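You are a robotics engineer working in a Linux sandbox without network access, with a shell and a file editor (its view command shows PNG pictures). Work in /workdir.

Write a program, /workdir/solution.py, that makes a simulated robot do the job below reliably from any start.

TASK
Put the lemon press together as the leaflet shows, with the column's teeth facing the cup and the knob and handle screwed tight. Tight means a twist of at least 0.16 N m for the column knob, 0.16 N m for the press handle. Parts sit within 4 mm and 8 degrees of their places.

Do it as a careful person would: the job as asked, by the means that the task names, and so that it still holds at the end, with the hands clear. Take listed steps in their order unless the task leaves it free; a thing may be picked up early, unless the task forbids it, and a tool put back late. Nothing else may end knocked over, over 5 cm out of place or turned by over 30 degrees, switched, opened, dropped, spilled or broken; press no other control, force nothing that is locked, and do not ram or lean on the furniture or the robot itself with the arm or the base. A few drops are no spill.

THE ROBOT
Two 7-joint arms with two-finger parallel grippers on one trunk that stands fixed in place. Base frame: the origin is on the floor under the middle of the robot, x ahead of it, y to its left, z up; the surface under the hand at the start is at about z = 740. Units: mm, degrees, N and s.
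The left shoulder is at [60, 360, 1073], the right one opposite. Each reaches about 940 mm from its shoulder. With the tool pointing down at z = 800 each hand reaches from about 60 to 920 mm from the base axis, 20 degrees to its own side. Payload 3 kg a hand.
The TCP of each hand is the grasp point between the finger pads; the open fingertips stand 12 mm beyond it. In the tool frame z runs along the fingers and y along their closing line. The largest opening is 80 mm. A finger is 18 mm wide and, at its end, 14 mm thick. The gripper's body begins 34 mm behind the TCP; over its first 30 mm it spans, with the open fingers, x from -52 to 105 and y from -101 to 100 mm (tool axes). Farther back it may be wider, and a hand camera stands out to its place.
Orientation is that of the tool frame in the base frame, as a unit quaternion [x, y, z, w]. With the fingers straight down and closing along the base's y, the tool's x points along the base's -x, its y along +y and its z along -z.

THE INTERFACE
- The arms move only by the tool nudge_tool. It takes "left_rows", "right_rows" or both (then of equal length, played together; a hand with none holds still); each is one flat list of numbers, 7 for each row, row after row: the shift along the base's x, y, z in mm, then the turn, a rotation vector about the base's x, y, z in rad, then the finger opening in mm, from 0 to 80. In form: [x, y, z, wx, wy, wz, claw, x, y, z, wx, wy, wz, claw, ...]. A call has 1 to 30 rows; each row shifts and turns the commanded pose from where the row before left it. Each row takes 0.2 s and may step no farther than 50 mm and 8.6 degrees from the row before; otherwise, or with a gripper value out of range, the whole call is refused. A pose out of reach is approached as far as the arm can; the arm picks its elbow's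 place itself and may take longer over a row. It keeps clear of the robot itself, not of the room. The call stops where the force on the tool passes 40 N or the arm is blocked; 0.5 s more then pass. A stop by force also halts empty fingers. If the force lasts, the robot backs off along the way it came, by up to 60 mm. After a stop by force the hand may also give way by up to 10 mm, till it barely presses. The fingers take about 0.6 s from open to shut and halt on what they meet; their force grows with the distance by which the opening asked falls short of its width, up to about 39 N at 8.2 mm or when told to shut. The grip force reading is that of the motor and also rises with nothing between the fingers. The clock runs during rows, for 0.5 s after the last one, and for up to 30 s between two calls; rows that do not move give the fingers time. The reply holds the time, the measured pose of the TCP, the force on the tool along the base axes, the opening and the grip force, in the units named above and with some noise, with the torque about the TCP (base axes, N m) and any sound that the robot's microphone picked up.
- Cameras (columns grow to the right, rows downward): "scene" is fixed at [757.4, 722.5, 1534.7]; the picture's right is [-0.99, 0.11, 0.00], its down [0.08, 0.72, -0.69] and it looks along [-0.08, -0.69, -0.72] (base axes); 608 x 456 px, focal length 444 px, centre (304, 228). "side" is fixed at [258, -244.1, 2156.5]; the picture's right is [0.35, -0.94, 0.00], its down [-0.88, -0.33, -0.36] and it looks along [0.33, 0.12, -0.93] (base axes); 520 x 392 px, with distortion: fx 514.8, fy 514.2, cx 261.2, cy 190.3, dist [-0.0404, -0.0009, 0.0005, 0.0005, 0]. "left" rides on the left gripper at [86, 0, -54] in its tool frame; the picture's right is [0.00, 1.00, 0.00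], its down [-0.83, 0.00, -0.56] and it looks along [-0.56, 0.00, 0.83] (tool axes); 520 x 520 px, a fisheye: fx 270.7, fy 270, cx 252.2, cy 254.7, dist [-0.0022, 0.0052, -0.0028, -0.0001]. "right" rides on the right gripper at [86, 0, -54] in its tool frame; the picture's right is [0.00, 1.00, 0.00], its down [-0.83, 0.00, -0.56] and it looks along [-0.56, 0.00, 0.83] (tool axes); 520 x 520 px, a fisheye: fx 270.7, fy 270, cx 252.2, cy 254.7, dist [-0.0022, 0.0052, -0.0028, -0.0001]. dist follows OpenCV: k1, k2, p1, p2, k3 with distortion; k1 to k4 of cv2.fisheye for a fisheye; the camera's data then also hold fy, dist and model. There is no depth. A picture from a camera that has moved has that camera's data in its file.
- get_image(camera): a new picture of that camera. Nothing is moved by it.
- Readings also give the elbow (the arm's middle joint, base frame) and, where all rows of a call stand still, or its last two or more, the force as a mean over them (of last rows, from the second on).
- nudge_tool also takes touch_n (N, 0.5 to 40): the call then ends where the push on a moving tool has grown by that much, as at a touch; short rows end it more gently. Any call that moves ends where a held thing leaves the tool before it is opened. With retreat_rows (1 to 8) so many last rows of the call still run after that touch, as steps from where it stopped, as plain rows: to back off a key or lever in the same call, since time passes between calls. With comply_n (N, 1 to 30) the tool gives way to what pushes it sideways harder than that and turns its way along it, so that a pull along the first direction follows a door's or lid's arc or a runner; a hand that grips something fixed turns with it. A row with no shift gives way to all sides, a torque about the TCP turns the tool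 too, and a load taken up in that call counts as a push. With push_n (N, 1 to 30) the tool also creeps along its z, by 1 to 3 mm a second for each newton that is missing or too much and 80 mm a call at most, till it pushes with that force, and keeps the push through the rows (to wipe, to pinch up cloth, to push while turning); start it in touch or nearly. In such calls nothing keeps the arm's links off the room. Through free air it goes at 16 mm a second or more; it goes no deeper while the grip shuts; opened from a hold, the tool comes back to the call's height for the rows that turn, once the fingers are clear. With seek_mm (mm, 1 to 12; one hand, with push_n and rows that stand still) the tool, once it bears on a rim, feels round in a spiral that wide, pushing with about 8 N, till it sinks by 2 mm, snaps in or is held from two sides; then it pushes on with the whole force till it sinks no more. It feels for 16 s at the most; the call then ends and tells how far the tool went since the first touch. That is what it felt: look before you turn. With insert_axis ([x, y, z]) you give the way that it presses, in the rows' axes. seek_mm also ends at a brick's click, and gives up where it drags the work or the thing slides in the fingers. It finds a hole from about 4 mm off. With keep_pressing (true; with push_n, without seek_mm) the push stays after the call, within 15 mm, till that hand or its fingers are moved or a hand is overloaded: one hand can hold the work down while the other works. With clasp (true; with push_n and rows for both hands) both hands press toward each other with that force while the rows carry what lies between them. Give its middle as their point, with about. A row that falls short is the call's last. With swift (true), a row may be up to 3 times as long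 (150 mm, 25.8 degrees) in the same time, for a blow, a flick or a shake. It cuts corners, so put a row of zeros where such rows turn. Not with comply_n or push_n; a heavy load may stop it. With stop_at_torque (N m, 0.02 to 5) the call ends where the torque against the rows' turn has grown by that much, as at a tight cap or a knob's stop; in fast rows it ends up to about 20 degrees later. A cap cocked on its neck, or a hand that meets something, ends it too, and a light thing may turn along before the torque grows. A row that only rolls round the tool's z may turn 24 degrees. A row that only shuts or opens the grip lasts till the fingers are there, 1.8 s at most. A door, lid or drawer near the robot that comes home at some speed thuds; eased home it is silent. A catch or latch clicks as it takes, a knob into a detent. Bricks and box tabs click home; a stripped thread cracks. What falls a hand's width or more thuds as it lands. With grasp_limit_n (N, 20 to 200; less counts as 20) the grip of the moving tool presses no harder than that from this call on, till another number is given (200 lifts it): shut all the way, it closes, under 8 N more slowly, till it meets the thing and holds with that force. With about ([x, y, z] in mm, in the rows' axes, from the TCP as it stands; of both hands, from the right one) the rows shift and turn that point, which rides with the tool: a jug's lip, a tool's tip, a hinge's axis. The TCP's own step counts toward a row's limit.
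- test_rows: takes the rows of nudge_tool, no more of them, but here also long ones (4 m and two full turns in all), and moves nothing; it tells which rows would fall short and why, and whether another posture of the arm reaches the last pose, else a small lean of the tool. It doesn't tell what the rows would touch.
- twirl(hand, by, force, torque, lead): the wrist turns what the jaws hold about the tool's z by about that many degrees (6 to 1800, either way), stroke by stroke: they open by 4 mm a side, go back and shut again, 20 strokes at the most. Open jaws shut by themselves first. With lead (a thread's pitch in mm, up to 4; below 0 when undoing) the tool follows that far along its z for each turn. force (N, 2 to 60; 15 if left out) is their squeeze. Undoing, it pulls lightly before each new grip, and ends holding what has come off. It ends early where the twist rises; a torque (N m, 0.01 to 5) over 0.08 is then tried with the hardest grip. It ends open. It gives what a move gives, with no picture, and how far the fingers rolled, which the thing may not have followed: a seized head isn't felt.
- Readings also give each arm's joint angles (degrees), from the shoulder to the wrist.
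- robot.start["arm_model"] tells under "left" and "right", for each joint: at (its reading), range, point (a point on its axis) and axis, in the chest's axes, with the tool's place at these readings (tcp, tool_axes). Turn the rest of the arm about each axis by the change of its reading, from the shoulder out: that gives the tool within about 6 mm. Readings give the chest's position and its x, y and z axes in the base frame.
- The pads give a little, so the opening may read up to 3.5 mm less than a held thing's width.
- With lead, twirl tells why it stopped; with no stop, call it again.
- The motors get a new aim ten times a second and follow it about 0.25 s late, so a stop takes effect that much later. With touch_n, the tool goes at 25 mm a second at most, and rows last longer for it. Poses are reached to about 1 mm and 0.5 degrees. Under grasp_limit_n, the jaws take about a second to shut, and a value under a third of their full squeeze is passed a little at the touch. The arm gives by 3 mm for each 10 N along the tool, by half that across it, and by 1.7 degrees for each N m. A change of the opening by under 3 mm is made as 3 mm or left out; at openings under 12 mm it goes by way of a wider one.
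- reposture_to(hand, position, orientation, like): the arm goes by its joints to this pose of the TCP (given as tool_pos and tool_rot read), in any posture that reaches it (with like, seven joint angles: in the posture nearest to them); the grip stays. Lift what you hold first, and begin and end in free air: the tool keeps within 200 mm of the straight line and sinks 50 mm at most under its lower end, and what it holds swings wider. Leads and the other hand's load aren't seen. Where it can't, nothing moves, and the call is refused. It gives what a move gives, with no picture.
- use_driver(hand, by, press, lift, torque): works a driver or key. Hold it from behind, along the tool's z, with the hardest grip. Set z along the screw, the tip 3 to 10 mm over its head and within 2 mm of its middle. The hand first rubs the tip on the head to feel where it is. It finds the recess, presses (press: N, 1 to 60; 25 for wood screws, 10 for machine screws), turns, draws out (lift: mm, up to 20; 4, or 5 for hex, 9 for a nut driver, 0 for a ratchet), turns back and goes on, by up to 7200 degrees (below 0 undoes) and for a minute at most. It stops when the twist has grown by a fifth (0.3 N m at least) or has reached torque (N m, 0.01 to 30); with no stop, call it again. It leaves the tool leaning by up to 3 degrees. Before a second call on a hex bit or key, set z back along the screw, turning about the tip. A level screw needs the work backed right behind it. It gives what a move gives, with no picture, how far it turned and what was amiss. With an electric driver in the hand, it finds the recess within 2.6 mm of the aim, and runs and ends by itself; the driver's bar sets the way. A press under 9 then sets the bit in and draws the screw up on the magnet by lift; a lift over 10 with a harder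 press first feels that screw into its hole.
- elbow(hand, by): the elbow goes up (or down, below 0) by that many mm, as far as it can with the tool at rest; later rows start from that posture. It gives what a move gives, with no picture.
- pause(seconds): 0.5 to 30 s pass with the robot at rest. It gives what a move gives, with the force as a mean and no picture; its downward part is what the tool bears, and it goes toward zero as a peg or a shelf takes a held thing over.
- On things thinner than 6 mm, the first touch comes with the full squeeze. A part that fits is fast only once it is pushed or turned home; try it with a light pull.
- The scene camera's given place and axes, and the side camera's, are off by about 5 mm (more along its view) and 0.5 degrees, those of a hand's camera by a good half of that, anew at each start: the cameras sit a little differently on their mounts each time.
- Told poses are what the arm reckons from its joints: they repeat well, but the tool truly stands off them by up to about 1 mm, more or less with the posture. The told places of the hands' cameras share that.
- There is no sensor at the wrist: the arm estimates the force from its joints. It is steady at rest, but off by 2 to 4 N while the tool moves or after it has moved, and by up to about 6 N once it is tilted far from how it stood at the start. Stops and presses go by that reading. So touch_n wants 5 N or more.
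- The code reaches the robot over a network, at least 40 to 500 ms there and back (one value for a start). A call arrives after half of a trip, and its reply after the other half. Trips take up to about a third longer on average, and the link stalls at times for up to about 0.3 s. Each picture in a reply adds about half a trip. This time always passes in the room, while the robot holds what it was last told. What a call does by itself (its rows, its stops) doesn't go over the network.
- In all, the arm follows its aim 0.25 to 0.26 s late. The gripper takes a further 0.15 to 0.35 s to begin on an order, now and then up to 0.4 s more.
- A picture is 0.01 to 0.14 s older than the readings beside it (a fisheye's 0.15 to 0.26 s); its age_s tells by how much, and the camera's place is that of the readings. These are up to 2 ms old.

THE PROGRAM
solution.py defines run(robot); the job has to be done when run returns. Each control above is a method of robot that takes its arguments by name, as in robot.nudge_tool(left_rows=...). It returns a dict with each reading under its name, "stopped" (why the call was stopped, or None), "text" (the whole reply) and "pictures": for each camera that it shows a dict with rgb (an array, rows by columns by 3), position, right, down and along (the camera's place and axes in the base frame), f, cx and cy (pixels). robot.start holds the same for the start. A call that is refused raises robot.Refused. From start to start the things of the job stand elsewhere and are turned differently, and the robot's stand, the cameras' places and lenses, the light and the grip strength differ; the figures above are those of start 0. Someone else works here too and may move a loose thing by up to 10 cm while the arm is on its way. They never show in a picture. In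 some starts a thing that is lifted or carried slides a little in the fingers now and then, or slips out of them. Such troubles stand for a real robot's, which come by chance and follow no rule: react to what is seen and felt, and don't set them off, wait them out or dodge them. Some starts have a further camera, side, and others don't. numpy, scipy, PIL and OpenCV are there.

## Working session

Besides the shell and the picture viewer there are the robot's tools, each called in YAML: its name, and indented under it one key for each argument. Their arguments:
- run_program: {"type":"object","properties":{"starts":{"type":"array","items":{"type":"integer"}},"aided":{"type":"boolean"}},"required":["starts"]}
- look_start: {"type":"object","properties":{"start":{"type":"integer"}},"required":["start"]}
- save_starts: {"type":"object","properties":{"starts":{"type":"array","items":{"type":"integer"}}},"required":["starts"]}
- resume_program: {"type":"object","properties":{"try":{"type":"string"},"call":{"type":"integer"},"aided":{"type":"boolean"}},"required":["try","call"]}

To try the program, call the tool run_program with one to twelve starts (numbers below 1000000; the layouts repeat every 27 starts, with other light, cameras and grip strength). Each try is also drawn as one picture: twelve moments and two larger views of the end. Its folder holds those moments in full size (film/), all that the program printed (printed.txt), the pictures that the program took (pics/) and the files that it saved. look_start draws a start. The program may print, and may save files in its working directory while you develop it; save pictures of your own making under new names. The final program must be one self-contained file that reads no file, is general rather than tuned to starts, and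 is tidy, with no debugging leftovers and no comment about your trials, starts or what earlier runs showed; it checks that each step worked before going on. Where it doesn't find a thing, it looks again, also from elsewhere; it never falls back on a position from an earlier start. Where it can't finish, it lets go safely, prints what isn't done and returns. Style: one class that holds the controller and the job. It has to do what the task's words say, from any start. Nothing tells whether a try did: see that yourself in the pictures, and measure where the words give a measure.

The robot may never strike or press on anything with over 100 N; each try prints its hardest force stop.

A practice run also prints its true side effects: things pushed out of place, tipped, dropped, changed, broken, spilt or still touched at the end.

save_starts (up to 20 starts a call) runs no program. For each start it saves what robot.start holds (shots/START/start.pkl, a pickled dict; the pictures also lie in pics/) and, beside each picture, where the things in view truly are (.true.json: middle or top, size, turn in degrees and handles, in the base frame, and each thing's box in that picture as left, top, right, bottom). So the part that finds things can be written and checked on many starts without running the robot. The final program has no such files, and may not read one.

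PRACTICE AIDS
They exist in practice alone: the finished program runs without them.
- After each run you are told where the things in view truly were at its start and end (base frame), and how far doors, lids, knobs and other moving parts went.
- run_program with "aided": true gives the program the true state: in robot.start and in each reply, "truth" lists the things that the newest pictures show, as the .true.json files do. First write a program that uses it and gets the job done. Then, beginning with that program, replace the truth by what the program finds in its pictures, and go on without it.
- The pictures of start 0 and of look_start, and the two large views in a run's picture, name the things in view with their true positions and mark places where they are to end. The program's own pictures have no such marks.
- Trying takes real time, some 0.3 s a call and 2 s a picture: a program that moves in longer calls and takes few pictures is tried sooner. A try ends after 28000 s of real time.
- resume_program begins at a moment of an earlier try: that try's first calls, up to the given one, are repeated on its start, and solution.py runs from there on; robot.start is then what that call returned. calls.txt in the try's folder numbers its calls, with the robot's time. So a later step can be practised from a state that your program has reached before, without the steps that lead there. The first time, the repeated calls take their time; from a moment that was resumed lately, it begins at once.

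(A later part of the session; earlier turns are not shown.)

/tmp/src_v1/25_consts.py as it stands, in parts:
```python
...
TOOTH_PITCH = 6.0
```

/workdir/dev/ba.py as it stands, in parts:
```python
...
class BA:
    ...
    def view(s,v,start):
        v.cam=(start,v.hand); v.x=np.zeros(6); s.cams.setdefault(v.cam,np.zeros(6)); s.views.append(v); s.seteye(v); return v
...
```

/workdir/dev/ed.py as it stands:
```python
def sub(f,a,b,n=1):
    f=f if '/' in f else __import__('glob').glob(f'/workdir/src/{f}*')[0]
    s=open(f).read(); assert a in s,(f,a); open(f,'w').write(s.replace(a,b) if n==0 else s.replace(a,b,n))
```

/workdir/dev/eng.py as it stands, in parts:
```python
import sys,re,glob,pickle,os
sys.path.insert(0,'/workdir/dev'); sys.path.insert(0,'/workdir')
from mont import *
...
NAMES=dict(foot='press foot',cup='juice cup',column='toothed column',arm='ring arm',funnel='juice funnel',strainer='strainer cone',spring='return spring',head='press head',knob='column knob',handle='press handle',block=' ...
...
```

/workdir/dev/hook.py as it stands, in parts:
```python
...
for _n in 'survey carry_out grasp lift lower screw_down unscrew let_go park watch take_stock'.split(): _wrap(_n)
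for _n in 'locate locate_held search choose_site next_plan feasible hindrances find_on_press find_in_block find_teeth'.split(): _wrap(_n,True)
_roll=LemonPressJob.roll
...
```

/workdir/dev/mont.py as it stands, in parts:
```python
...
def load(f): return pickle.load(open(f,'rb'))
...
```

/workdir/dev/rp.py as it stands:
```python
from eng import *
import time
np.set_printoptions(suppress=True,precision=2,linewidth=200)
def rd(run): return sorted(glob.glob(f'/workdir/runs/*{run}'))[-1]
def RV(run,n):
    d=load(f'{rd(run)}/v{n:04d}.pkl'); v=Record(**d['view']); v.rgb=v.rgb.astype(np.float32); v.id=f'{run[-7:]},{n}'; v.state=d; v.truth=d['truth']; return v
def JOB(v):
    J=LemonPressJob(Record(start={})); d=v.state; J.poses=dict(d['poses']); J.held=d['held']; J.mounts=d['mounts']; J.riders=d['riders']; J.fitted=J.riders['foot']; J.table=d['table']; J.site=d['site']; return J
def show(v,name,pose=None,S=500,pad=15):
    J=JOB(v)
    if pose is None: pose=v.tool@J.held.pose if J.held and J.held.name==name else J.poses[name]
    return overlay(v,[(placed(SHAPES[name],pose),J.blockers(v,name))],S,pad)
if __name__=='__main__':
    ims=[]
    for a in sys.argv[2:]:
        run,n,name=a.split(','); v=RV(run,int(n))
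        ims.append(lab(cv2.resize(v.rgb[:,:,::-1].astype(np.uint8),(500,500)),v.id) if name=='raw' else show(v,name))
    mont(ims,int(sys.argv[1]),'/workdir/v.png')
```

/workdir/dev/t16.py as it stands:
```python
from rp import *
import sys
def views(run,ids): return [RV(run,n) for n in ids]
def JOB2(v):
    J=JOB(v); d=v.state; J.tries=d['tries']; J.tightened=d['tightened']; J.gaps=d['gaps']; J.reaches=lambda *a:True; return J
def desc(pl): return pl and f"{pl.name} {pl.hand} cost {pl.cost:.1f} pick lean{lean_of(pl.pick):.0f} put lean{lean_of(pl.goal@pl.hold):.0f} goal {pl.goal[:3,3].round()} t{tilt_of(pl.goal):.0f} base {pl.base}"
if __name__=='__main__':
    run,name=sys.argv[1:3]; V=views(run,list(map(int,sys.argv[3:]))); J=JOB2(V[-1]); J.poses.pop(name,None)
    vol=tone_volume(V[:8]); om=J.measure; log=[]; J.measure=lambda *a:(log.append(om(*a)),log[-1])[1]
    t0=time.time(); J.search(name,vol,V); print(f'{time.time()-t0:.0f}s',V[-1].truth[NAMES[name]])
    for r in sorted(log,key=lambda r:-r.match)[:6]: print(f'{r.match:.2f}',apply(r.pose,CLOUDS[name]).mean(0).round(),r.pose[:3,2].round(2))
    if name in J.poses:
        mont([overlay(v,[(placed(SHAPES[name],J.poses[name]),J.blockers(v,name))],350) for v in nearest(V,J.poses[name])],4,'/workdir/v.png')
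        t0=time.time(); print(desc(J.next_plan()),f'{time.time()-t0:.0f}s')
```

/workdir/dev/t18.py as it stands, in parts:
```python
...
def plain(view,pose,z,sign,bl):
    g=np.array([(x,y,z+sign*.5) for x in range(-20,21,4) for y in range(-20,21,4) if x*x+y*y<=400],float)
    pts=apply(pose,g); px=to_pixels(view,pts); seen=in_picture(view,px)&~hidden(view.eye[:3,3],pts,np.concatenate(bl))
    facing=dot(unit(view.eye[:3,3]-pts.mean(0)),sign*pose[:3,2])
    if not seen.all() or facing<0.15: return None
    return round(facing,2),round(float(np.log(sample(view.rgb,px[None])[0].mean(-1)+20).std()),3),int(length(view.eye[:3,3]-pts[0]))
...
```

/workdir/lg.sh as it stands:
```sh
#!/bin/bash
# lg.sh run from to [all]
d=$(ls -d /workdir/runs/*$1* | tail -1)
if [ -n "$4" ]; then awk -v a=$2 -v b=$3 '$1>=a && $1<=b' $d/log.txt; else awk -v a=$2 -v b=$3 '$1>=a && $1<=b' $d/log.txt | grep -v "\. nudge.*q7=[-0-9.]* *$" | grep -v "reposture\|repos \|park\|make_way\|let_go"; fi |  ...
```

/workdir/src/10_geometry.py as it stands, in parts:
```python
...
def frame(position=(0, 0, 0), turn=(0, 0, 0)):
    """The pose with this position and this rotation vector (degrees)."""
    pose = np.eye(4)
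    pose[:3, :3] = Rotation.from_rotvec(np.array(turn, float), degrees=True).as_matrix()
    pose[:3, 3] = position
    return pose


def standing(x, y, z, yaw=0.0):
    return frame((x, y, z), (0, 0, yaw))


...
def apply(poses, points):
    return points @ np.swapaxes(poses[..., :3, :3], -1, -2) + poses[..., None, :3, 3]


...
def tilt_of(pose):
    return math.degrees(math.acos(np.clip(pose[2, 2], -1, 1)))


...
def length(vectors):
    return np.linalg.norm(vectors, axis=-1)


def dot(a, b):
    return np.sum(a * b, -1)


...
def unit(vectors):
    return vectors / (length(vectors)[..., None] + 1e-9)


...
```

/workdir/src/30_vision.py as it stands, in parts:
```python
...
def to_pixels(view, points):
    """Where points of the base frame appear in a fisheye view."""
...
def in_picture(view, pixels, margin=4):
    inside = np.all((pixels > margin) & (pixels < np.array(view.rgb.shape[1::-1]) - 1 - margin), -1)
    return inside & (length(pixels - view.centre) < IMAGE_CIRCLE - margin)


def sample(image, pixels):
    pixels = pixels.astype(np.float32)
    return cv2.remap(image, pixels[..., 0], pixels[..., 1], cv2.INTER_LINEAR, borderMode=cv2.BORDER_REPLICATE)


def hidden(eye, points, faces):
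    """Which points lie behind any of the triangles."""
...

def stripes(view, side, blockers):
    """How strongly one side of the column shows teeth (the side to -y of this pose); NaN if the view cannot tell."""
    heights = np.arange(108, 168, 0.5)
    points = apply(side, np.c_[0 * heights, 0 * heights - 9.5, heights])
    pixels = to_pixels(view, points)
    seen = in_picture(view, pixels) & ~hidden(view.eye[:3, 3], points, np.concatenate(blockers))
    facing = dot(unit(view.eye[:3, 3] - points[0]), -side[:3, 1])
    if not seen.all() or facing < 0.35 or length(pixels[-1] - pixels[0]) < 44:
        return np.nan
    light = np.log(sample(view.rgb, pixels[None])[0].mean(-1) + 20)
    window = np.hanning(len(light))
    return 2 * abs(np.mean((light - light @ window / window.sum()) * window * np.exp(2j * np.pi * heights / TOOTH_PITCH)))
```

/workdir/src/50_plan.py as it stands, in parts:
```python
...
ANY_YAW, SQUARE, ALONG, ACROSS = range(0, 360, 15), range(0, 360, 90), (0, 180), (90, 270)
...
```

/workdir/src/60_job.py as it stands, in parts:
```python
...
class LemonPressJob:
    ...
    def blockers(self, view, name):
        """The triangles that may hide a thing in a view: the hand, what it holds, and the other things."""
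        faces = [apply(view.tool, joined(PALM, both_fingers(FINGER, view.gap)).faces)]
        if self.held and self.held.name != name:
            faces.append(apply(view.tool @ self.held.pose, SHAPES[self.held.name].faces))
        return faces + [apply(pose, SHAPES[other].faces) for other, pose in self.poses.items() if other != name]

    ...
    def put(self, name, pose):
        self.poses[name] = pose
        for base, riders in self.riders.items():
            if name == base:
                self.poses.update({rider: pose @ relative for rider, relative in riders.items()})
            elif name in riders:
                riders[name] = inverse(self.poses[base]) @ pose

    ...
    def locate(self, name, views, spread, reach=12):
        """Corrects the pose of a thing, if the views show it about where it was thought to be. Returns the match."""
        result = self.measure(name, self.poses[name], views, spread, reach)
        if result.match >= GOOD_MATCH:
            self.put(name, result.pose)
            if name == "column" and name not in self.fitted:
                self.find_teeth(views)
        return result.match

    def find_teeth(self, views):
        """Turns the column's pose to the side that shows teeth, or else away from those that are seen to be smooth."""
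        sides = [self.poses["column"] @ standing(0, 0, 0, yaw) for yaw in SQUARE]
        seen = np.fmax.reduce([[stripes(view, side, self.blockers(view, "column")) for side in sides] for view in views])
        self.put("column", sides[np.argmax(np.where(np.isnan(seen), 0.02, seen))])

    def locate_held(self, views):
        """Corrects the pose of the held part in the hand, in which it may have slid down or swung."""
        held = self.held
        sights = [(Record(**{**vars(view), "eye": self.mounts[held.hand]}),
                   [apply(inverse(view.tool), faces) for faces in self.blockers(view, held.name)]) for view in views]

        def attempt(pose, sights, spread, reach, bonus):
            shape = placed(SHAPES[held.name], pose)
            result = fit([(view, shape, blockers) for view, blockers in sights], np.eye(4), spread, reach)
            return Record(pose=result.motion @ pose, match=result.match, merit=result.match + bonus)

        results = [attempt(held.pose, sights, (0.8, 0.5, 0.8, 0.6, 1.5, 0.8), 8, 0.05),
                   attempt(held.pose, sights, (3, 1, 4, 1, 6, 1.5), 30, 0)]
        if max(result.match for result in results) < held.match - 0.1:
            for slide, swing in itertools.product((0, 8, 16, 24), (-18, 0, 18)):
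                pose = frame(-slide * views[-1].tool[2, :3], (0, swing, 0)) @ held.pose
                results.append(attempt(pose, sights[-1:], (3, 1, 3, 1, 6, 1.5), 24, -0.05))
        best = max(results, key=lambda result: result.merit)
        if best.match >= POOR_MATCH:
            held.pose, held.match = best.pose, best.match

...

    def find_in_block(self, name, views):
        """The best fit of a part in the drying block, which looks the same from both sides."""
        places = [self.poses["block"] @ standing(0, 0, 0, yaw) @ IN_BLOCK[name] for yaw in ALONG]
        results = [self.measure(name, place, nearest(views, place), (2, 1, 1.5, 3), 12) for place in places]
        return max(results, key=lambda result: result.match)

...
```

View /workdir/v.png

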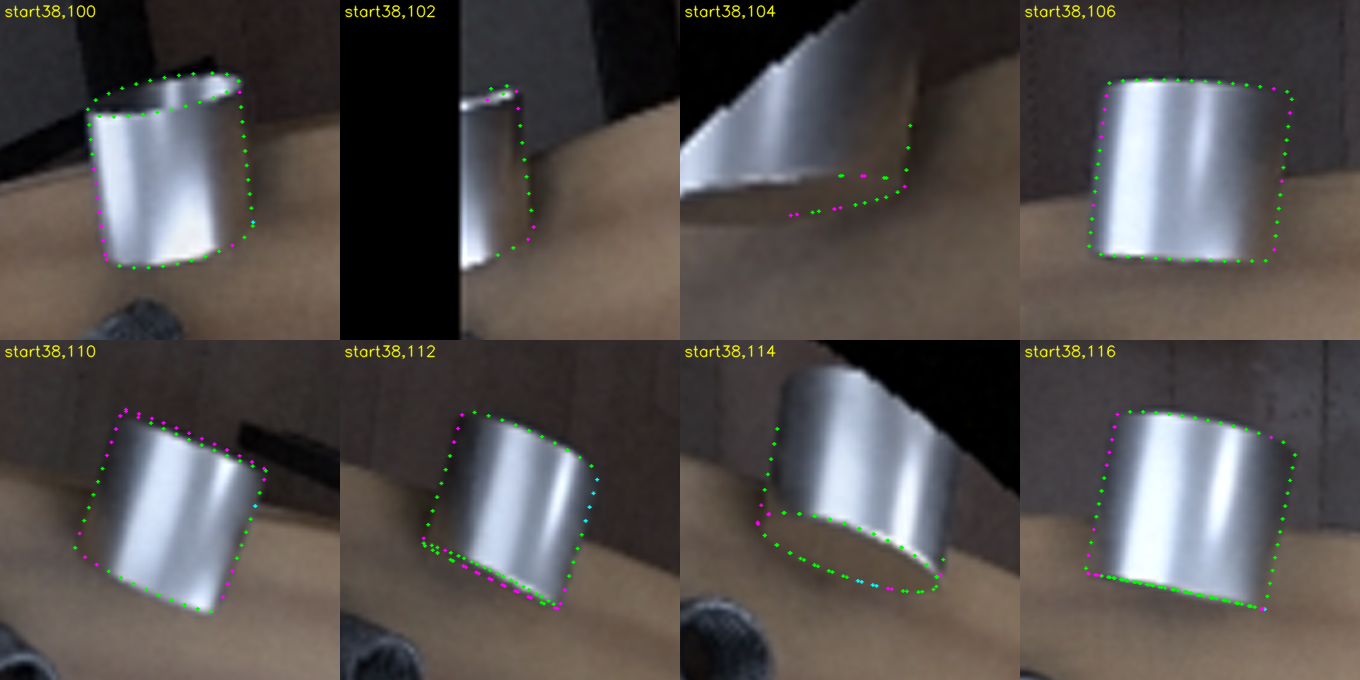

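```bash
cd /workdir/dev; python3 - <<'E'
from ed import sub
s=open('/workdir/src/30_vision.py').read()
i=s.index('\n\ndef stripes')
s=s[:i].rstrip('\n')+'''


def light_on(view, points, normal, blockers):
    """The logarithm of the brightness at points of a flat face; None unless the view shows them all well."""
    pixels = to_pixels(view, points)
    seen = in_picture(view, pixels) & ~hidden(view.eye[:3, 3], points, np.concatenate(blockers))
    facing = dot(unit(view.eye[:3, 3] - points[0]), normal)
    return np.log(sample(view.rgb, pixels[None])[0].mean(-1) + 20) if seen.all() and facing > 1 else None


def teeth(view, column, blockers):
    """How clearly the column's side to -y shows teeth; 1 if the view cannot tell."""
    heights = np.arange(108, 168, 0.5)
    points = apply(column, np.c_[0 * heights, 0 * heights - 9.5, heights])
    light = light_on(view, points, -column[:3, 1] / 0.35, blockers)
'''
E
cat > /tmp/e.py <<'E'
import sys; sys.path.insert(0,'/workdir/dev')
from ed import sub
s=open('/workdir/src/30_vision.py').read()
i=s.index('\n\ndef stripes')
s=s[:i].rstrip('\n')+'''


def light_on(view, points, blockers):
    """The logarithm of the brightness at these points; NaN where the view does not show them."""
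    pixels = to_pixels(view, points)
    seen = in_picture(view, pixels) & ~hidden(view.eye[:3, 3], points, np.concatenate(blockers))
    return np.where(seen, np.log(sample(view.rgb, pixels[None])[0].mean(-1) + 20), np.nan)


def teeth(view, column, blockers):
    """How clearly the column's side to -y shows teeth: over 1 if it does, NaN if the view cannot tell."""
    heights = np.arange(108, 168, 0.5)
    points = apply(column, np.c_[0 * heights, 0 * heights - 9.5, heights])
    ends = to_pixels(view, points[[0, -1]])
    if dot(unit(view.eye[:3, 3] - points[0]), -column[:3, 1]) < 0.35 or length(ends[1] - ends[0]) < 44:
        return np.nan
    light, window = light_on(view, points, blockers), np.hanning(len(points))
    ripple = (light - light @ window / window.sum()) * window
    return abs(np.mean(ripple * np.exp(2j * np.pi * heights / TOOTH_PITCH))) / 0.01


def mouth(view, cup, blockers):
    """The same for the cup's top: its mouth shows streaks of light, whereas its bottom is plain."""
    points = apply(cup, np.array([(x, y, 52.5) for x in range(-14, 15, 4) for y in range(-14, 15, 4)]))
    if dot(unit(view.eye[:3, 3] - points[0]), cup[:3, 2]) < 0.15:
        return np.nan
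    return light_on(view, points, blockers).std() / 0.05
'''
open('/workdir/src/30_vision.py','w').write(s)
sub('60','''                self.find_teeth(views)
''','''                self.orient(name, views, teeth, [standing(0, 0, 0, yaw) for yaw in SQUARE])
            if name == "cup" and tilt_of(result.pose) > 45:
                self.orient(name, views, mouth, [np.eye(4), frame((0, 0, 52), (180, 0, 0))])
''')
s=open('/workdir/src/60_job.py').read()
i=s.index('    def find_teeth'); j=s.index('    def locate_held')
s=s[:i]+'''    def orient(self, name, views, mark, turns):
        """Of the turns that leave a part's outline as it is, takes one that shows its mark, or else one that may."""
        poses = self.poses[name] @ np.array(turns)
        seen = np.fmax.reduce([[mark(view, pose, self.blockers(view, name)) for pose in poses] for view in views])
        self.put(name, poses[np.argmax(np.nan_to_num(seen, nan=1))])

'''+s[j:]
open('/workdir/src/60_job.py','w').write(s)
sub('/workdir/dev/hook.py','find_in_block find_teeth','find_in_block')
E
python3 /tmp/e.py; export OMP_NUM_THREADS=1; python3 t16.py 031_start38 cup 100 102 104 106 110 112 114 116; cd ..; ./mk.sh
```

```text
2s {'name': 'juice cup', 'centre': [545.0, -2.0, 767.0], 'size': [56.0, 55.0, 52.0], 'yaw': -98.0, 'tilt': 91, 'foot_top_z': [730.0, 804.0]}
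0.71 [542.  -2. 767.] [ 0.99 -0.15 -0.03]
0.71 [542.  -2. 767.] [ 0.99 -0.16 -0.02]
0.70 [542.  -2. 767.] [ 0.99 -0.16 -0.03]
0.48 [545.   8. 767.] [-0.16 -0.98 -0.08]
0.45 [545.   7. 767.] [-0.15 -0.99 -0.04]
0.41 [546.   4. 764.] [-0. -0.  1.]
cup right cost 3.4 pick lean28 put lean60 goal [701.  41. 753.] t0 base foot 1s
 1510  9273 79123 solution.py
```

run_program:
  starts: [27,31,36,38]
  aided: true

```text
start 27: the program ran to its end; ended at 2011 s after 884 calls; force stops 1, the hardest at 40 N; side effects: none; picture: runs/036_start27/film.png
truly, at the start (base frame, mm): press foot middle [658.0, -35.0, 776.0], turned 79.0 degrees; juice cup middle [717.0, 247.0, 766.0], turned 120.0 degrees; toothed column middle [921.0, 132.0, 847.0], turned -25.0 degrees; ring arm middle [665.0, 130.0, 753.0], turned 74.0 degrees; juice funnel middle [686.0, -394.0, 764.0], turned -154.0 degrees; strainer cone middle [815.0, -142.0, 758.0], turned 98.0 degrees; return spring middle [756.0, 394.0, 758.0], turned 61.0 degrees; press head middle [686.0, -234.0, 763.0], turned 161.0 degrees; column knob middle [788.0, 52.0, 750.0], turned 87.0 degrees; press handle middle [889.0, 64.0, 833.0], turned -115.0 degrees; drying block middle [906.0, 100.0, 764.0], turned -115.0 degrees; press leaflet middle [976.0, -304.0, 873.0], turned -88.0 degrees
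truly, at the end (base frame, mm): press foot middle [666.0, -89.0, 776.0], turned -62.0 degrees; juice cup middle [644.0, -100.0, 778.0], turned 88.0 degrees; toothed column middle [705.0, -68.0, 853.0], turned -62.0 degrees; ring arm middle [662.0, -91.0, 848.0], turned -62.0 degrees; juice funnel middle [649.0, -110.0, 836.0], turned -62.0 degrees; strainer cone middle [643.0, -100.0, 867.0], turned 135.0 degrees; return spring middle [706.0, -69.0, 880.0], turned 17.0 degrees; press head middle [672.0, -97.0, 920.0], turned -62.0 degrees; column knob middle [705.0, -69.0, 952.0], turned 64.0 degrees; press handle middle [722.0, -106.0, 992.0], turned -168.0 degrees
Looking again: the knob slipped out of the fingers.
The press is put together.
calls 884 wall 1377s aside:foot | STOP@32:the force on the tool pass | !!@492 | JOLT@532[-1. 23.  0.] | aside:handle

start 31: the program ran to its end; ended at 3415 s after 1608 calls; force stops 1, the hardest at 40 N; side effects: none; picture: runs/036_start31/film.png
truly, at the start (base frame, mm): press foot middle [690.0, 76.0, 776.0], turned -27.0 degrees; juice cup middle [701.0, 474.0, 766.0], turned 77.0 degrees; toothed column middle [772.0, 346.0, 847.0], turned -12.0 degrees; ring arm middle [626.0, 312.0, 753.0], turned 92.0 degrees; juice funnel middle [678.0, -299.0, 764.0], turned 152.0 degrees; strainer cone middle [883.0, 117.0, 758.0], turned -36.0 degrees; return spring middle [866.0, 346.0, 758.0], turned 80.0 degrees; press head middle [745.0, -109.0, 763.0], turned 109.0 degrees; column knob middle [610.0, -147.0, 750.0], turned -120.0 degrees; press handle middle [756.0, 273.0, 833.0], turned -102.0 degrees; drying block middle [765.0, 312.0, 764.0], turned -102.0 degrees; press leaflet middle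 [948.0, -263.0, 873.0], turned -89.0 degrees
truly, at the end (base frame, mm): press foot middle [733.0, -56.0, 776.0], turned -38.0 degrees; juice cup middle [718.0, -75.0, 778.0], turned 100.0 degrees; toothed column middle [760.0, -21.0, 853.0], turned -38.0 degrees; ring arm middle [731.0, -60.0, 848.0], turned -38.0 degrees; juice funnel middle [729.0, -80.0, 836.0], turned -16.0 degrees; strainer cone middle [717.0, -77.0, 873.0], turned 31.0 degrees; return spring middle [759.0, -20.0, 880.0], turned -153.0 degrees; press head middle [741.0, -61.0, 920.0], turned -38.0 degrees; column knob middle [760.0, -22.0, 952.0], turned -13.0 degrees; press handle middle [792.0, -50.0, 996.0], turned 145.0 degrees
Looking again: the fingers missed the strainer.
Looking again: the fingers missed the strainer.
Looking again: the fingers missed the strainer.
Looking again: the handle slipped out of the fingers.
Looking again: the right hand was held up on its way.
Looking again: the handle slipped out of the fingers.
Stopped: there is no way to fit the funnel. Not fitted: funnel, strainer, handle.
calls 1608 wall 2154s aside:foot | JOLT@500[ 4. 16.  0.] | aside:knob | aside:head | !!@582 | !!@618 | !!@658 | aside:head | JOLT@1043[-22.  68.  44.] | JOLT@1044[  0.   3. -22.] | aside:knob | aside:head | JOLT@1391[ -4. -11.   0.] | !!@1531 | JOLT@1574[24. 24.  2.] | JOLT@1575[-21. -21.   3.] | STOP@1575:the force on the tool pass | !!@1578 | aside:handle | JOLT@1580[  2. -10.  -5.] | !!@1581 | JOLT@1583[ 1. 17. -1.] | JOLT@1600[-7. 29. 13.] | JOLT@1601[  9. -42.   0.] | JOLT@1602[-15.  17.  18.] | JOLT@1606[56. 53.  3.] | JOLT@1607[ 35. -10. -12.]

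start 36: the program ran to its end; ended at 161 s after 82 calls; force stops 0; side effects: none; picture: runs/036_start36/film.png
truly, at the start (base frame, mm): press foot middle [866.0, 55.0, 776.0], turned 108.0 degrees; juice cup middle [635.0, -15.0, 766.0], turned -6.0 degrees; toothed column middle [805.0, 267.0, 847.0], turned -6.0 degrees; ring arm middle [645.0, 204.0, 753.0], turned 74.0 degrees; juice funnel middle [802.0, -331.0, 764.0], turned -146.0 degrees; strainer cone middle [759.0, -133.0, 758.0], turned 69.0 degrees; return spring middle [661.0, 338.0, 758.0], turned 136.0 degrees; press head middle [629.0, -351.0, 763.0], turned -22.0 degrees; column knob middle [653.0, -112.0, 750.0], turned 107.0 degrees; press handle middle [797.0, 193.0, 833.0], turned -96.0 degrees; drying block middle [801.0, 232.0, 764.0], turned -96.0 degrees
truly, at the end (base frame, mm): press foot middle [660.0, 74.0, 776.0], turned -100.0 degrees; juice cup middle [705.0, 451.0, 766.0], turned 25.0 degrees; toothed column middle [805.0, 267.0, 847.0], turned -6.0 degrees; ring arm middle [645.0, 204.0, 753.0], turned 74.0 degrees; juice funnel middle [802.0, -331.0, 764.0], turned -146.0 degrees; strainer cone middle [759.0, -133.0, 758.0], turned 69.0 degrees; return spring middle [661.0, 338.0, 758.0], turned 136.0 degrees; press head middle [629.0, -351.0, 763.0], turned -22.0 degrees; column knob middle [653.0, -112.0, 750.0], turned 107.0 degrees; press handle middle [797.0, 193.0, 833.0], turned -96.0 degrees
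Looking again: the left hand was held up on its way.
Stopped: there is no way to fit the cup. Not fitted: cup, column, arm, funnel, strainer, spring, head, knob, handle.
calls 82 wall 140s aside:cup | aside:foot | !!@74

start 38: the program ran to its end; ended at 1354 s after 707 calls; force stops 0; side effects: none; picture: runs/036_start38/film.png
truly, at the start (base frame, mm): press foot middle [774.0, -19.0, 776.0], turned -93.0 degrees; juice cup middle [725.0, 501.0, 766.0], turned 86.0 degrees; toothed column middle [776.0, 352.0, 847.0], turned 20.0 degrees; ring arm middle [637.0, 292.0, 753.0], turned 156.0 degrees; juice funnel middle [667.0, -337.0, 764.0], turned 154.0 degrees; strainer cone middle [903.0, 132.0, 758.0], turned 2.0 degrees; return spring middle [616.0, -52.0, 758.0], turned 63.0 degrees; press head middle [704.0, -179.0, 763.0], turned -159.0 degrees; column knob middle [818.0, -307.0, 750.0], turned 71.0 degrees; press handle middle [801.0, 282.0, 833.0], turned -70.0 degrees
truly, at the end (base frame, mm): press foot middle [707.0, 18.0, 776.0], turned -160.0 degrees; juice cup middle [699.0, 42.0, 778.0], turned 47.0 degrees; toothed column middle [722.0, -23.0, 853.0], turned -160.0 degrees; ring arm middle [706.0, 23.0, 848.0], turned -160.0 degrees; juice funnel middle [688.0, 37.0, 837.0], turned -160.0 degrees; strainer cone middle [699.0, 41.0, 868.0], turned 162.0 degrees; return spring middle [723.0, -23.0, 880.0], turned -9.0 degrees; press head middle [699.0, 14.0, 920.0], turned -161.0 degrees; column knob middle [722.0, -23.0, 952.0], turned 90.0 degrees; press handle middle [682.0, -35.0, 991.0], turned -91.0 degrees
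The press is put together.
calls 707 wall 939s aside:strainer | aside:foot | JOLT@309[ 0. 14.  0.]
```

```bash
cd /workdir; W=230 ./lg.sh 036_start36 60 82 all
```

```text
 60 123.4 . nudge l (822.3,41.2,795.6 y-162.1 t12.0) g61.2/0 F[-0.1, 1.2, 3.5] T[-0.21, 0.05, -0.24] q7=-126.1 
 61 125.2 . nudge l (822.6,41.5,795.5 y-162.2 t12.1) g40.0/35 F[-1.0, 1.3, 2.0] T[-0.08, -0.15, -0.24] q7=-126.0 
 61 125.2 < grasp = None 
 61 125.2 > lift <foot left cost 4.2 goal(700.0,66.0,740.0 y-100.0 t0.0) hold(0.0,0.0,55.0 y90.0 t12.0)>
 62 127.0 . nudge l (822.2,41.8,818.0 y-162.1 t12.1) g40.0/35 F[-0.2, 2.1, -14.5] T[-0.05, 0.04, -0.07] q7=-125.5 
 63 127.0 fit m0.30 s0.71 d[-0.5 -0. 0.5] r[-0. -1.5 0. ]
 63 127.0 fit m0.76 s0.71 d[-0.6 0. 1.3] r[ -0.1 -10.6 -0.1]
 63 127.0 locate_held [v63] = None inhand [-21.6 0. 51.8] world(812.5,38.7,762.9 y108.0 t10.5) ERR(-0.2,0.4,1.2 y0) truetilt 10 z738.0
 63 127.0 < lift = None 
 63 127.0 > lower <foot left cost 4.2 goal(700.0,66.0,740.0 y-100.0 t0.0) hold(0.0,0.0,55.0 y90.0 t12.0)>
 64 129.6 . nudge l (821.4,41.8,881.0 y-162.1 t12.1) g40.0/34 F[1.4, -0.4, -20.0] T[-0.13, 0.45, -0.21] q7=-126.0 
 65 135.3 . nudge l (700.6,65.9,823.3 y-9.8 t22.6) g40.0/35 F[0.6, -1.5, -9.9] T[0.1, -0.17, 0.04] q7=9.4 
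 66 136.4 . nudge l (699.7,65.1,814.2 y-10.2 t22.6) g40.0/35 F[1.5, -0.2, -10.6] T[-0.07, 0.12, 0.11] q7=9.1 
 67 136.4 fit m0.33 s0.71 d[-1.2 0.3 0.4] r[ 1.3 -3.4 0.3]
 67 136.4 fit m0.79 s0.70 d[-1.7 -0. 3.5] r[-0.1 -6.6 0.2]
 67 136.4 locate_held [v67] = None inhand [-29.1 -0.1 52.4] world(706.3,63.9,754.6 y-100.3 t6.7) ERR(0.2,-0.4,1.5 y-0) truetilt 7 z738.0
 68 138.4 . nudge l (701.0,65.8,810.5 y-10.1 t26.9) g40.0/35 F[2.1, -2.2, -11.6] T[-0.03, -0.51, 0.09] q7=10.7 
 69 139.7 . nudge l (699.2,67.5,808.6 y-10.0 t27.7) g39.8/36 F[8.8, -0.8, -6.5] T[0.31, 0.12, -0.45] q7=11.4 {'touch_n': 24} 
 70 139.7 fit m0.80 s0.70 d[-0.2 0.2 0.5] r[ 0.1 -2.3 0.1]
 70 139.7 fit m0.80 s0.70 d[-0.3 0.2 0.5] r[ 0.1 -2.3 0.1]
 70 139.7 locate_held [v70] = None inhand [-31.5 -0. 51.7] world(702.8,66.6,748.2 y-100.1 t3.9) ERR(0.3,0.1,0.4 y-0) truetilt 4 z739.0
 71 141.1 . nudge l (699.1,67.5,808.5 y-10.0 t27.8) g40.0/35 F[5.2, 0.1, -9.0] T[-0.49, -0.16, 0.0] q7=11.5 
 72 142.8 . nudge l (700.8,66.1,829.8 y-10.0 t27.5) g40.0/34 F[-1.1, 0.4, -16.5] T[-0.34, -0.75, -0.06] q7=11.7 
 73 144.1 . nudge l (698.9,66.7,828.4 y-9.9 t28.2) g40.0/35 F[0.6, 2.0, -15.4] T[-0.37, -0.73, 0.19] q7=12.3 
 74 145.0 . nudge l (698.2,67.2,828.2 y-9.8 t28.3) g40.0/34 F[-1.0, 1.4, -17.8] T[-0.32, -0.68, 0.13] q7=12.5 
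 74 145.0 !! the left hand was held up on its way
 74 145.0 feasible [] = None 
 74 145.0 next_plan = None 
 75 146.5 . nudge l (696.7,67.2,825.5 y-9.9 t28.7) g40.0/35 F[-0.1, 2.8, -14.7] T[-0.53, -0.4, 0.2] q7=13.0 {'touch_n': 8} STOP row 3 (left hand): TOUCH
 76 148.2 . pause l (697.0,67.1,825.8 y-9.9 t28.6) g40.0/36 F[-0.1, 2.9, -14.7] T[-0.51, -0.4, 0.15] q7=13.0 {'seconds': 1} 
 76 148.2 > let_go 
 77 149.9 . nudge l (696.9,67.4,826.5 y-9.8 t28.7) g40.0/21 F[1.5, 1.3, -14.8] T[-0.28, -0.26, 0.09] q7=13.0 
 78 151.5 . nudge l (695.6,68.1,826.3 y-9.9 t28.9) g40.9/0 F[0.2, -1.6, 3.2] T[0.0, -0.36, 0.08] q7=12.9 
 79 153.0 . nudge l (695.6,68.1,826.4 y-9.9 t28.8) g49.0/0 F[0.1, -1.2, 3.7] T[0.0, -0.4, 0.08] q7=12.9 
 80 154.9 . nudge l (695.5,68.4,872.0 y-9.9 t28.9) g49.0/0 F[-0.2, 2.0, 2.7] T[-0.34, -0.08, 0.03] q7=13.2 
 80 154.9 < let_go = None 
 80 154.9 > park left
 81 156.0 . nudge l (694.1,68.5,911.3 y-9.9 t28.8) g49.0/0 F[-1.0, 0.5, 1.5] T[-0.02, -0.31, 0.0] q7=13.8 
 82 160.4 . repos l (419.4,400.1,1090.1 y-0.2 t0.1) g49.0/0 F[-0.1, 1.3, 1.1] T[-0.26, 0.07, -0.04] q7=-12.6 {'position': [420.0, 400.0, 1090.0], 'orientation': [0, 1, 0, 0], 'like': [2.1, 0.9, 4.2, 112.4, 0.0, 66.7, 6.4]} 
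 82 160.4 < park = None 
 82 160.4 > park right
 82 160.4 < park = None 
```

```bash
cd /workdir; W=200 ./lg.sh 036_start31 470 600 | grep -v "  fit\|fit m" | head -90
```

```text
 474 901.2 stroke true [699.0, 24.0, 952.0] y-113.0 t0
 486 926.3 stroke true [701.0, 23.0, 952.0] y-116.0 t0
 498 951.3 stroke true [701.0, 23.0, 952.0] y-116.0 t0
 498 951.3 < screw_down = None 
 500 952.2 JOLT@500[ 4. 16. 0.]
 514 975.9 locate knob [v504 v506 v508 v510 v512] [1.50 1.50 2 2] 16 = 0.80 (699.0,24.0,943.4 y5.1 t0.6) ERR(-0.1,1.0,1.3 y121) truetilt 0 z942.0
 514 975.9 > take_stock [v504 v506 v508 v510 v512]
 514 975.9 find_on_press funnel [v504 v506 v508 v510 v512] = m0.64 s0.31(634.0,35.0,811.3 y-96.3 t3.1) 
 514 975.9 find_on_press strainer [v504 v506 v508 v510 v512] = m0.59 s0.45(628.5,31.8,855.0 y53.4 t9.2) cpu5
 514 975.9 < take_stock = None cup column arm spring head funnel knob cpu6
 514 975.9 < carry_out = None cpu8
 515 975.9 feasible [<knob left cost 2.3 goal(655.0,175.0,740.0 y30.0 t0.0) hold(-0.0,0.0,16.0 y-150.0 t0.0)> = <knob left cost 2.3 goal(655.0,175.0,740.0 y30.0 t0.0) hold(-0.0,0.0,16.0 y-150.0 t0.0)>
 515 975.9 next_plan = <knob left cost 2.3 goal(655.0,175.0,740.0 y30.0 t0.0) hold(-0.0,0.0,16.0 y-150.0 t0.0)> 
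 515 975.9 > carry_out <knob left cost 2.3 goal(655.0,175.0,740.0 y30.0 t0.0) hold(-0.0,0.0,16.0 y-150.0 t0.0)>
 515 975.9 > grasp <knob left cost 2.3 goal(655.0,175.0,740.0 y30.0 t0.0) hold(-0.0,0.0,16.0 y-150.0 t0.0)>
 517 990.8 > watch v517
 517 990.8 < watch = None 
 518 990.8 locate knob [v518] [4 0.30 0.30 3] 20 = 0.85 (699.7,22.7,943.4 y5.1 t0.6) ERR(0.6,-0.3,1.3 y121) truetilt 0 z942.0
 520 995.6 . nudge l (699.5,22.3,960.1 y-144.9 t0.2) g52.0/0 F[0.6, -0.2, -1.7] T[-0.15, 0.03, 0.22] q7=-112.3 {'touch_n': 8} 
 523 999.6 < grasp = None 
 523 999.6 > lift <knob left cost 2.3 goal(655.0,175.0,740.0 y30.0 t0.0) hold(-0.0,0.0,16.0 y-150.0 t0.0)>
 523 999.6 > unscrew knob left
 524 1072.7 . twirl l (699.3,22.4,962.0 y34.6 t0.8) g44.6/0 F[-0.2, -0.9, -1.3] T[0.0, 0.14, -0.12] q7=60.9 {'by': -900, 'force': 60, 'lead': -1.25} TXT clock: 1072.7
 525 1138.6 . twirl l (698.9,22.7,964.3 y85.1 t0.4) g44.6/0 F[1.1, -0.7, -0.6] T[-0.14, 0.17, 0.01] q7=109.4 {'by': -900, 'force': 60, 'lead': -1.25} TXT clock: 1138.6
 526 1186.2 . twirl l (699.1,21.7,972.0 y74.9 t0.6) g28.6/26 F[0.5, 1.3, -1.9] T[-0.27, 0.26, 0.12] q7=100.1 {'by': -900, 'force': 60, 'lead': -1.25} STOP it has come off its thread and is still held 
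 527 1188.0 . pause l (699.0,21.7,971.9 y74.9 t0.6) g28.6/26 F[0.5, 1.4, -2.1] T[-0.27, 0.25, 0.13] q7=100.1 {'seconds': 1} 
 527 1188.0 < unscrew = None 
 529 1189.8 locate_held [v529] = None inhand [-0.6 0.1 17. ] world(699.0,22.3,976.6 y-135.2 t0.5) ERR(-0.1,0.3,0.5 y-57) truetilt 1 z976.0
 529 1189.8 < lift = None 
 529 1189.8 > lower <knob left cost 2.3 goal(655.0,175.0,740.0 y30.0 t0.0) hold(-0.0,0.0,16.0 y-150.0 t0.0)>
 532 1198.3 locate_held [v532] = None inhand [-0.4 0.1 16.8] world(655.5,174.9,773.5 y29.9 t0.1) ERR(-0.5,-1.1,0.5 y-57) truetilt 1 z773.0
 534 1202.5 . nudge l (655.2,175.0,757.4 y-120.0 t0.4) g28.6/26 F[0.3, -0.6, -0.1] T[-0.09, 0.13, 0.12] q7=-88.0 {'touch_n': 7} STOP row 8 (left hand): TOUCH
 535 1204.3 . pause l (655.3,175.2,757.4 y-120.0 t0.3) g28.6/26 F[0.2, -0.5, -0.2] T[-0.08, 0.12, 0.13] q7=-88.0 {'seconds': 1} 
 535 1204.3 < lower = (655.1,174.7,740.6 y29.9 t0.1) 
 546 1220.8 locate knob [v542 v544] [1.50 1.50 2 2] 16 = 0.95 (655.2,174.6,740.3 y29.9 t0.3) ERR(0.3,-1.4,0.3 y-57) truetilt 0 z740.0
 546 1220.8 < carry_out = None 
 547 1220.8 feasible [<head right cost 4.7 goal(705.0,-200.0,740.0 y-135.0 t0.0) hold(0.0,-30.0,37.0 y-90.0 t0.0)> = <head right cost 4.7 goal(705.0,-200.0,740.0 y-135.0 t0.0) hold(0.0,-30.0,37.0 y-90
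 547 1220.8 next_plan = <head right cost 4.7 goal(705.0,-200.0,740.0 y-135.0 t0.0) hold(0.0,-30.0,37.0 y-90.0 t0.0)> 
 547 1220.8 > carry_out <head right cost 4.7 goal(705.0,-200.0,740.0 y-135.0 t0.0) hold(0.0,-30.0,37.0 y-90.0 t0.0)>
 547 1220.8 > grasp <head right cost 4.7 goal(705.0,-200.0,740.0 y-135.0 t0.0) hold(0.0,-30.0,37.0 y-90.0 t0.0)>
 549 1228.4 > watch v549
 549 1228.4 < watch = None 
 550 1228.4 locate head [v550] [4 0.30 0.30 3] 20 = 0.79 (699.3,23.7,899.1 y-99.7 t1.9) ERR(-1.1,1.2,1.6 y0) truetilt 2 z894.0
 552 1233.5 . nudge r (668.6,29.2,935.0 y170.1 t2.2) g40.0/0 F[-2.2, -1.2, 2.1] T[0.28, -0.35, 0.01] q7=-131.7 {'touch_n': 8} 
 553 1234.9 < grasp = None 
 553 1234.9 > lift <head right cost 4.7 goal(705.0,-200.0,740.0 y-135.0 t0.0) hold(0.0,-30.0,37.0 y-90.0 t0.0)>
 555 1236.7 locate_held [v555] = None inhand [30. -0.1 37.1] world(698.9,23.6,920.4 y-100.0 t1.7) ERR(-0.5,1.2,1.3 y-0) truetilt 2 z916.0
 555 1236.7 < lift = None 
 555 1236.7 > lower <head right cost 4.7 goal(705.0,-200.0,740.0 y-135.0 t0.0) hold(0.0,-30.0,37.0 y-90.0 t0.0)>
 559 1243.8 locate_held [v559] = None inhand [29.9 0.2 37.2] world(704.8,-200.3,772.8 y-135.2 t0.2) ERR(-0.8,1.7,1.7 y-0) truetilt 0 z771.0
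 561 1248.2 . nudge r (684.3,-178.8,778.1 y135.0 t0.4) g17.8/25 F[-0.9, -1.8, -2.3] T[0.37, -0.26, 0.14] q7=-117.2 {'touch_n': 7} STOP row 8 (right hand): TOUCH
 562 1250.0 . pause r (684.3,-178.8,778.1 y135.0 t0.4) g17.8/27 F[-1.5, -1.8, -2.1] T[0.36, -0.25, 0.12] q7=-117.2 {'seconds': 1} 
 562 1250.0 < lower = (705.5,-200.3,741.1 y-135.3 t0.3) 
 572 1266.6 locate head [v568 v570] [1.50 1.50 2 2] 16 = 0.77 (705.7,-199.7,740.9 y-134.6 t0.4) ERR(-0.0,1.9,0.8 y0) truetilt 0 z740.0
 572 1266.6 < carry_out = None 
 572 1266.6 hindrances strainer = [] 
 573 1266.6 feasible [<strainer right cost 6.0 goal(632.0,35.7,849.2 y53.7 t3.1) hold(-0.0,0.0,24.0 y-30.0 t12.0)> = <strainer right cost 6.0 goal(632.0,35.7,849.2 y53.7 t3.1) hold(-0.0,0.0,24.0 y-30.
 573 1266.6 next_plan = <strainer right cost 6.0 goal(632.0,35.7,849.2 y53.7 t3.1) hold(-0.0,0.0,24.0 y-30.0 t12.0)> 
 573 1266.6 > carry_out <strainer right cost 6.0 goal(632.0,35.7,849.2 y53.7 t3.1) hold(-0.0,0.0,24.0 y-30.0 t12.0)>
 573 1266.6 > grasp <strainer right cost 6.0 goal(632.0,35.7,849.2 y53.7 t3.1) hold(-0.0,0.0,24.0 y-30.0 t12.0)>
 575 1272.0 > watch v575
 575 1272.0 < watch = None 
 576 1272.0 locate strainer [v576] [4 0.30 0.30 3] 20 = 0.47 (627.1,31.6,855.1 y53.4 t9.2) ERR(18.1,-19.8,-7.7 y84) truetilt 2 z857.0
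 580 1278.6 . nudge r (629.1,35.9,909.4 y24.2 t8.4) g58.0/0 F[-0.9, -1.3, 4.9] T[0.45, 0.14, -0.04] q7=24.4 {'touch_n': 8} STOP row 3 (right hand): TOUCH
 582 1281.3 !! the fingers missed the strainer
 584 1285.7 > survey 
```

```bash
cd /workdir; grep -n "strainer" runs/036_start31/log.txt | cut -c1-210 | grep -v feasible | head -30; cat > dev/tr.py <<'E'
import sys,glob,pickle
from rp import *
run,name=sys.argv[1:3]; last=None
for f in sorted(glob.glob(rd(run)+'/v*.pkl')):
    t=load(f)['truth'].get(NAMES[name]); s=t and (t['centre'],t['yaw'],t['tilt'],t['foot_top_z'])
    if s!=last: print(f[-8:-4],s)
    last=s
E
cd dev; python3 tr.py 036_start31 strainer | head -30
```

```text
34:  22   37.1     locate strainer [v8 v10 v20 v4] [2 0.30 0.01 2] 4 = 0.79 (884.7,114.9,740.1 y0.0 t0.0) ERR(1.7,-2.1,0.1 y36) truetilt 0 z740.0
35:  22   37.1   search strainer arr [v4 v6 v8 v10 v14 v16 v18 v20] = None (884.7,114.9,740.1 y0.0 t0.0) ERR(1.7,-2.1,0.1 y36) truetilt 0 z740.0
341: 200  368.2   hindrances strainer = [] 
343: 201  368.2 next_plan  = <strainer left cost 7.7 goal(632.1,35.9,849.7 y-9.2 t2.1) hold(0.0,0.0,24.0 y-30.0 t24.0)> 
344: 201  368.2 > carry_out <strainer left cost 7.7 goal(632.1,35.9,849.7 y-9.2 t2.1) hold(0.0,0.0,24.0 y-30.0 t24.0)>
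345: 201  368.2   > grasp <strainer left cost 7.7 goal(632.1,35.9,849.7 y-9.2 t2.1) hold(0.0,0.0,24.0 y-30.0 t24.0)>
354: 204  374.8     locate strainer [v204] [4 0.30 0.30 3] 20 = 0.55 (884.0,115.3,740.5 y0.0 t0.1) ERR(1.1,-1.6,0.4 y36) truetilt 0 z740.0
361: 209  384.4   > lift <strainer left cost 7.7 goal(632.1,35.9,849.7 y-9.2 t2.1) hold(0.0,0.0,24.0 y-30.0 t24.0)>
367: 211  386.3   > lower <strainer left cost 7.7 goal(632.1,35.9,849.7 y-9.2 t2.1) hold(0.0,0.0,24.0 y-30.0 t24.0)>
397: 237  431.1   locate strainer [v227 v229 v231 v233 v235] [1.50 1.50 2 2] 16 = 0.59 (632.4,33.8,850.4 y-9.8 t2.1) ERR(-0.2,-1.1,2.1 y36) truetilt 2 z847.0
400: 237  431.1   < take_stock = None cup column arm funnel strainer
459: 274  497.1     find_on_press strainer [v264 v266 v268 v270 v272] = m0.64 s0.59(632.6,34.2,850.3 y-98.8 t1.9)  cpu6
460: 274  497.1   < take_stock = None cup column arm funnel strainer spring cpu7
523: 313  572.8     find_on_press strainer [v302 v304 v307 v309 v311] = m0.70 s0.28(632.2,36.0,850.8 y-98.8 t2.1)  cpu4
524: 313  572.8   < take_stock = None cup column arm spring funnel strainer head cpu5
776: 514  975.9     find_on_press strainer [v504 v506 v508 v510 v512] = m0.59 s0.45(628.5,31.8,855.0 y53.4 t9.2)  cpu5
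882: 572 1266.6   hindrances strainer = [] 
884: 573 1266.6 next_plan  = <strainer right cost 6.0 goal(632.0,35.7,849.2 y53.7 t3.1) hold(-0.0,0.0,24.0 y-30.0 t12.0)> 
885: 573 1266.6 > carry_out <strainer right cost 6.0 goal(632.0,35.7,849.2 y53.7 t3.1) hold(-0.0,0.0,24.0 y-30.0 t12.0)>
886: 573 1266.6   > grasp <strainer right cost 6.0 goal(632.0,35.7,849.2 y53.7 t3.1) hold(-0.0,0.0,24.0 y-30.0 t12.0)>
895: 576 1272.0     locate strainer [v576] [4 0.30 0.30 3] 20 = 0.47 (627.1,31.6,855.1 y53.4 t9.2) ERR(18.1,-19.8,-7.7 y84) truetilt 2 z857.0
902: 582 1281.3     !! the fingers missed the strainer
939: 610 1331.1     find_on_press strainer [v608 v606 v604 v592] = m0.50 s0.76(628.3,31.2,855.3 y52.7 t9.2)  cpu5
940: 610 1331.1     locate strainer [v604 v606 v608 v592] [2 0.30 0.01 2] 4 = 0.49 (628.2,31.4,855.2 y52.7 t9.2) ERR(22.0,-19.0,-7.6 y84) truetilt 2 z857.0
941: 610 1331.1   search strainer arr [v586 v588 v590 v592 v596 v598 v600 v602] = None (628.2,31.4,855.2 y52.7 t9.2) ERR(22.0,-19.0,-7.6 y84) truetilt 2 z857.0 cpu7
946: 610 1331.1   hindrances strainer = [] 
948: 611 1331.1 next_plan  = <strainer right cost 6.0 goal(631.6,35.9,848.9 y54.3 t2.2) hold(0.0,-0.0,24.0 y-30.0 t12.0)> 
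949: 611 1331.1 > carry_out <strainer right cost 6.0 goal(631.6,35.9,848.9 y54.3 t2.2) hold(0.0,-0.0,24.0 y-30.0 t12.0)>
950: 611 1331.1   > grasp <strainer right cost 6.0 goal(631.6,35.9,848.9 y54.3 t2.2) hold(0.0,-0.0,24.0 y-30.0 t12.0)>
959: 614 1346.2     locate strainer [v614] [4 0.30 0.30 3] 20 = 0.47 (628.4,31.7,855.1 y52.7 t9.2) ERR(22.2,-18.6,-7.7 y84) truetilt 2 z857.0
0004 ([883.0, 117.0, 758.0], -36.0, 0, [740.0, 776.0])
0211 ([883.0, 117.0, 780.0], -36.0, 0, [762.0, 798.0])
0214 ([600.0, -2.0, 918.0], -46.0, 2, [899.0, 938.0])
0216 ([663.0, 77.0, 973.0], -45.0, 2, [954.0, 993.0])
0219 ([632.0, 37.0, 893.0], -45.0, 2, [874.0, 913.0])
0227 ([632.0, 35.0, 867.0], -46.0, 2, [847.0, 887.0])
0504 ([610.0, 55.0, 877.0], -31.0, 2, [857.0, 897.0])
0529 ([610.0, 54.0, 877.0], -31.0, 2, [857.0, 897.0])
0586 ([607.0, 53.0, 877.0], -31.0, 2, [857.0, 897.0])
0622 ([606.0, 52.0, 877.0], -31.0, 2, [857.0, 897.0])
0662 ([632.0, 37.0, 874.0], -51.0, 65, [821.0, 926.0])
0699 ([626.0, 36.0, 897.0], -31.0, 32, [855.0, 939.0])
0702 ([634.0, -11.0, 993.0], -46.0, 24, [955.0, 1031.0])
0704 ([616.0, 88.0, 916.0], -46.0, 25, [877.0, 954.0])
0707 ([625.0, 38.0, 918.0], -46.0, 25, [880.0, 957.0])
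0715 ([628.0, 36.0, 873.0], -41.0, 14, [844.0, 902.0])
0756 ([628.0, 35.0, 873.0], -41.0, 14, [844.0, 902.0])
0777 ([628.0, 36.0, 873.0], -41.0, 14, [844.0, 902.0])
0805 ([628.0, 35.0, 895.0], -41.0, 14, [866.0, 924.0])
0808 ([608.0, -9.0, 891.0], -55.0, 2, [871.0, 911.0])
0810 ([650.0, 81.0, 921.0], -55.0, 2, [901.0, 941.0])
0813 ([629.0, 36.0, 893.0], -55.0, 2, [873.0, 913.0])
0823 ([630.0, 36.0, 867.0], -56.0, 2, [847.0, 887.0])
0860 ([630.0, 35.0, 867.0], -56.0, 2, [847.0, 887.0])
1108 ([628.0, 35.0, 873.0], 15.0, 24, [839.0, 907.0])
1133 ([627.0, 34.0, 873.0], 15.0, 23, [839.0, 907.0])
1160 ([627.0, 34.0, 873.0], 14.0, 23, [839.0, 907.0])
1164 ([627.0, 35.0, 873.0], 14.0, 23, [839.0, 907.0])
1188 ([627.0, 35.0, 895.0], 14.0, 23, [861.0, 929.0])
1191 ([609.0, -9.0, 889.0], -41.0, 3, [869.0, 909.0])
```

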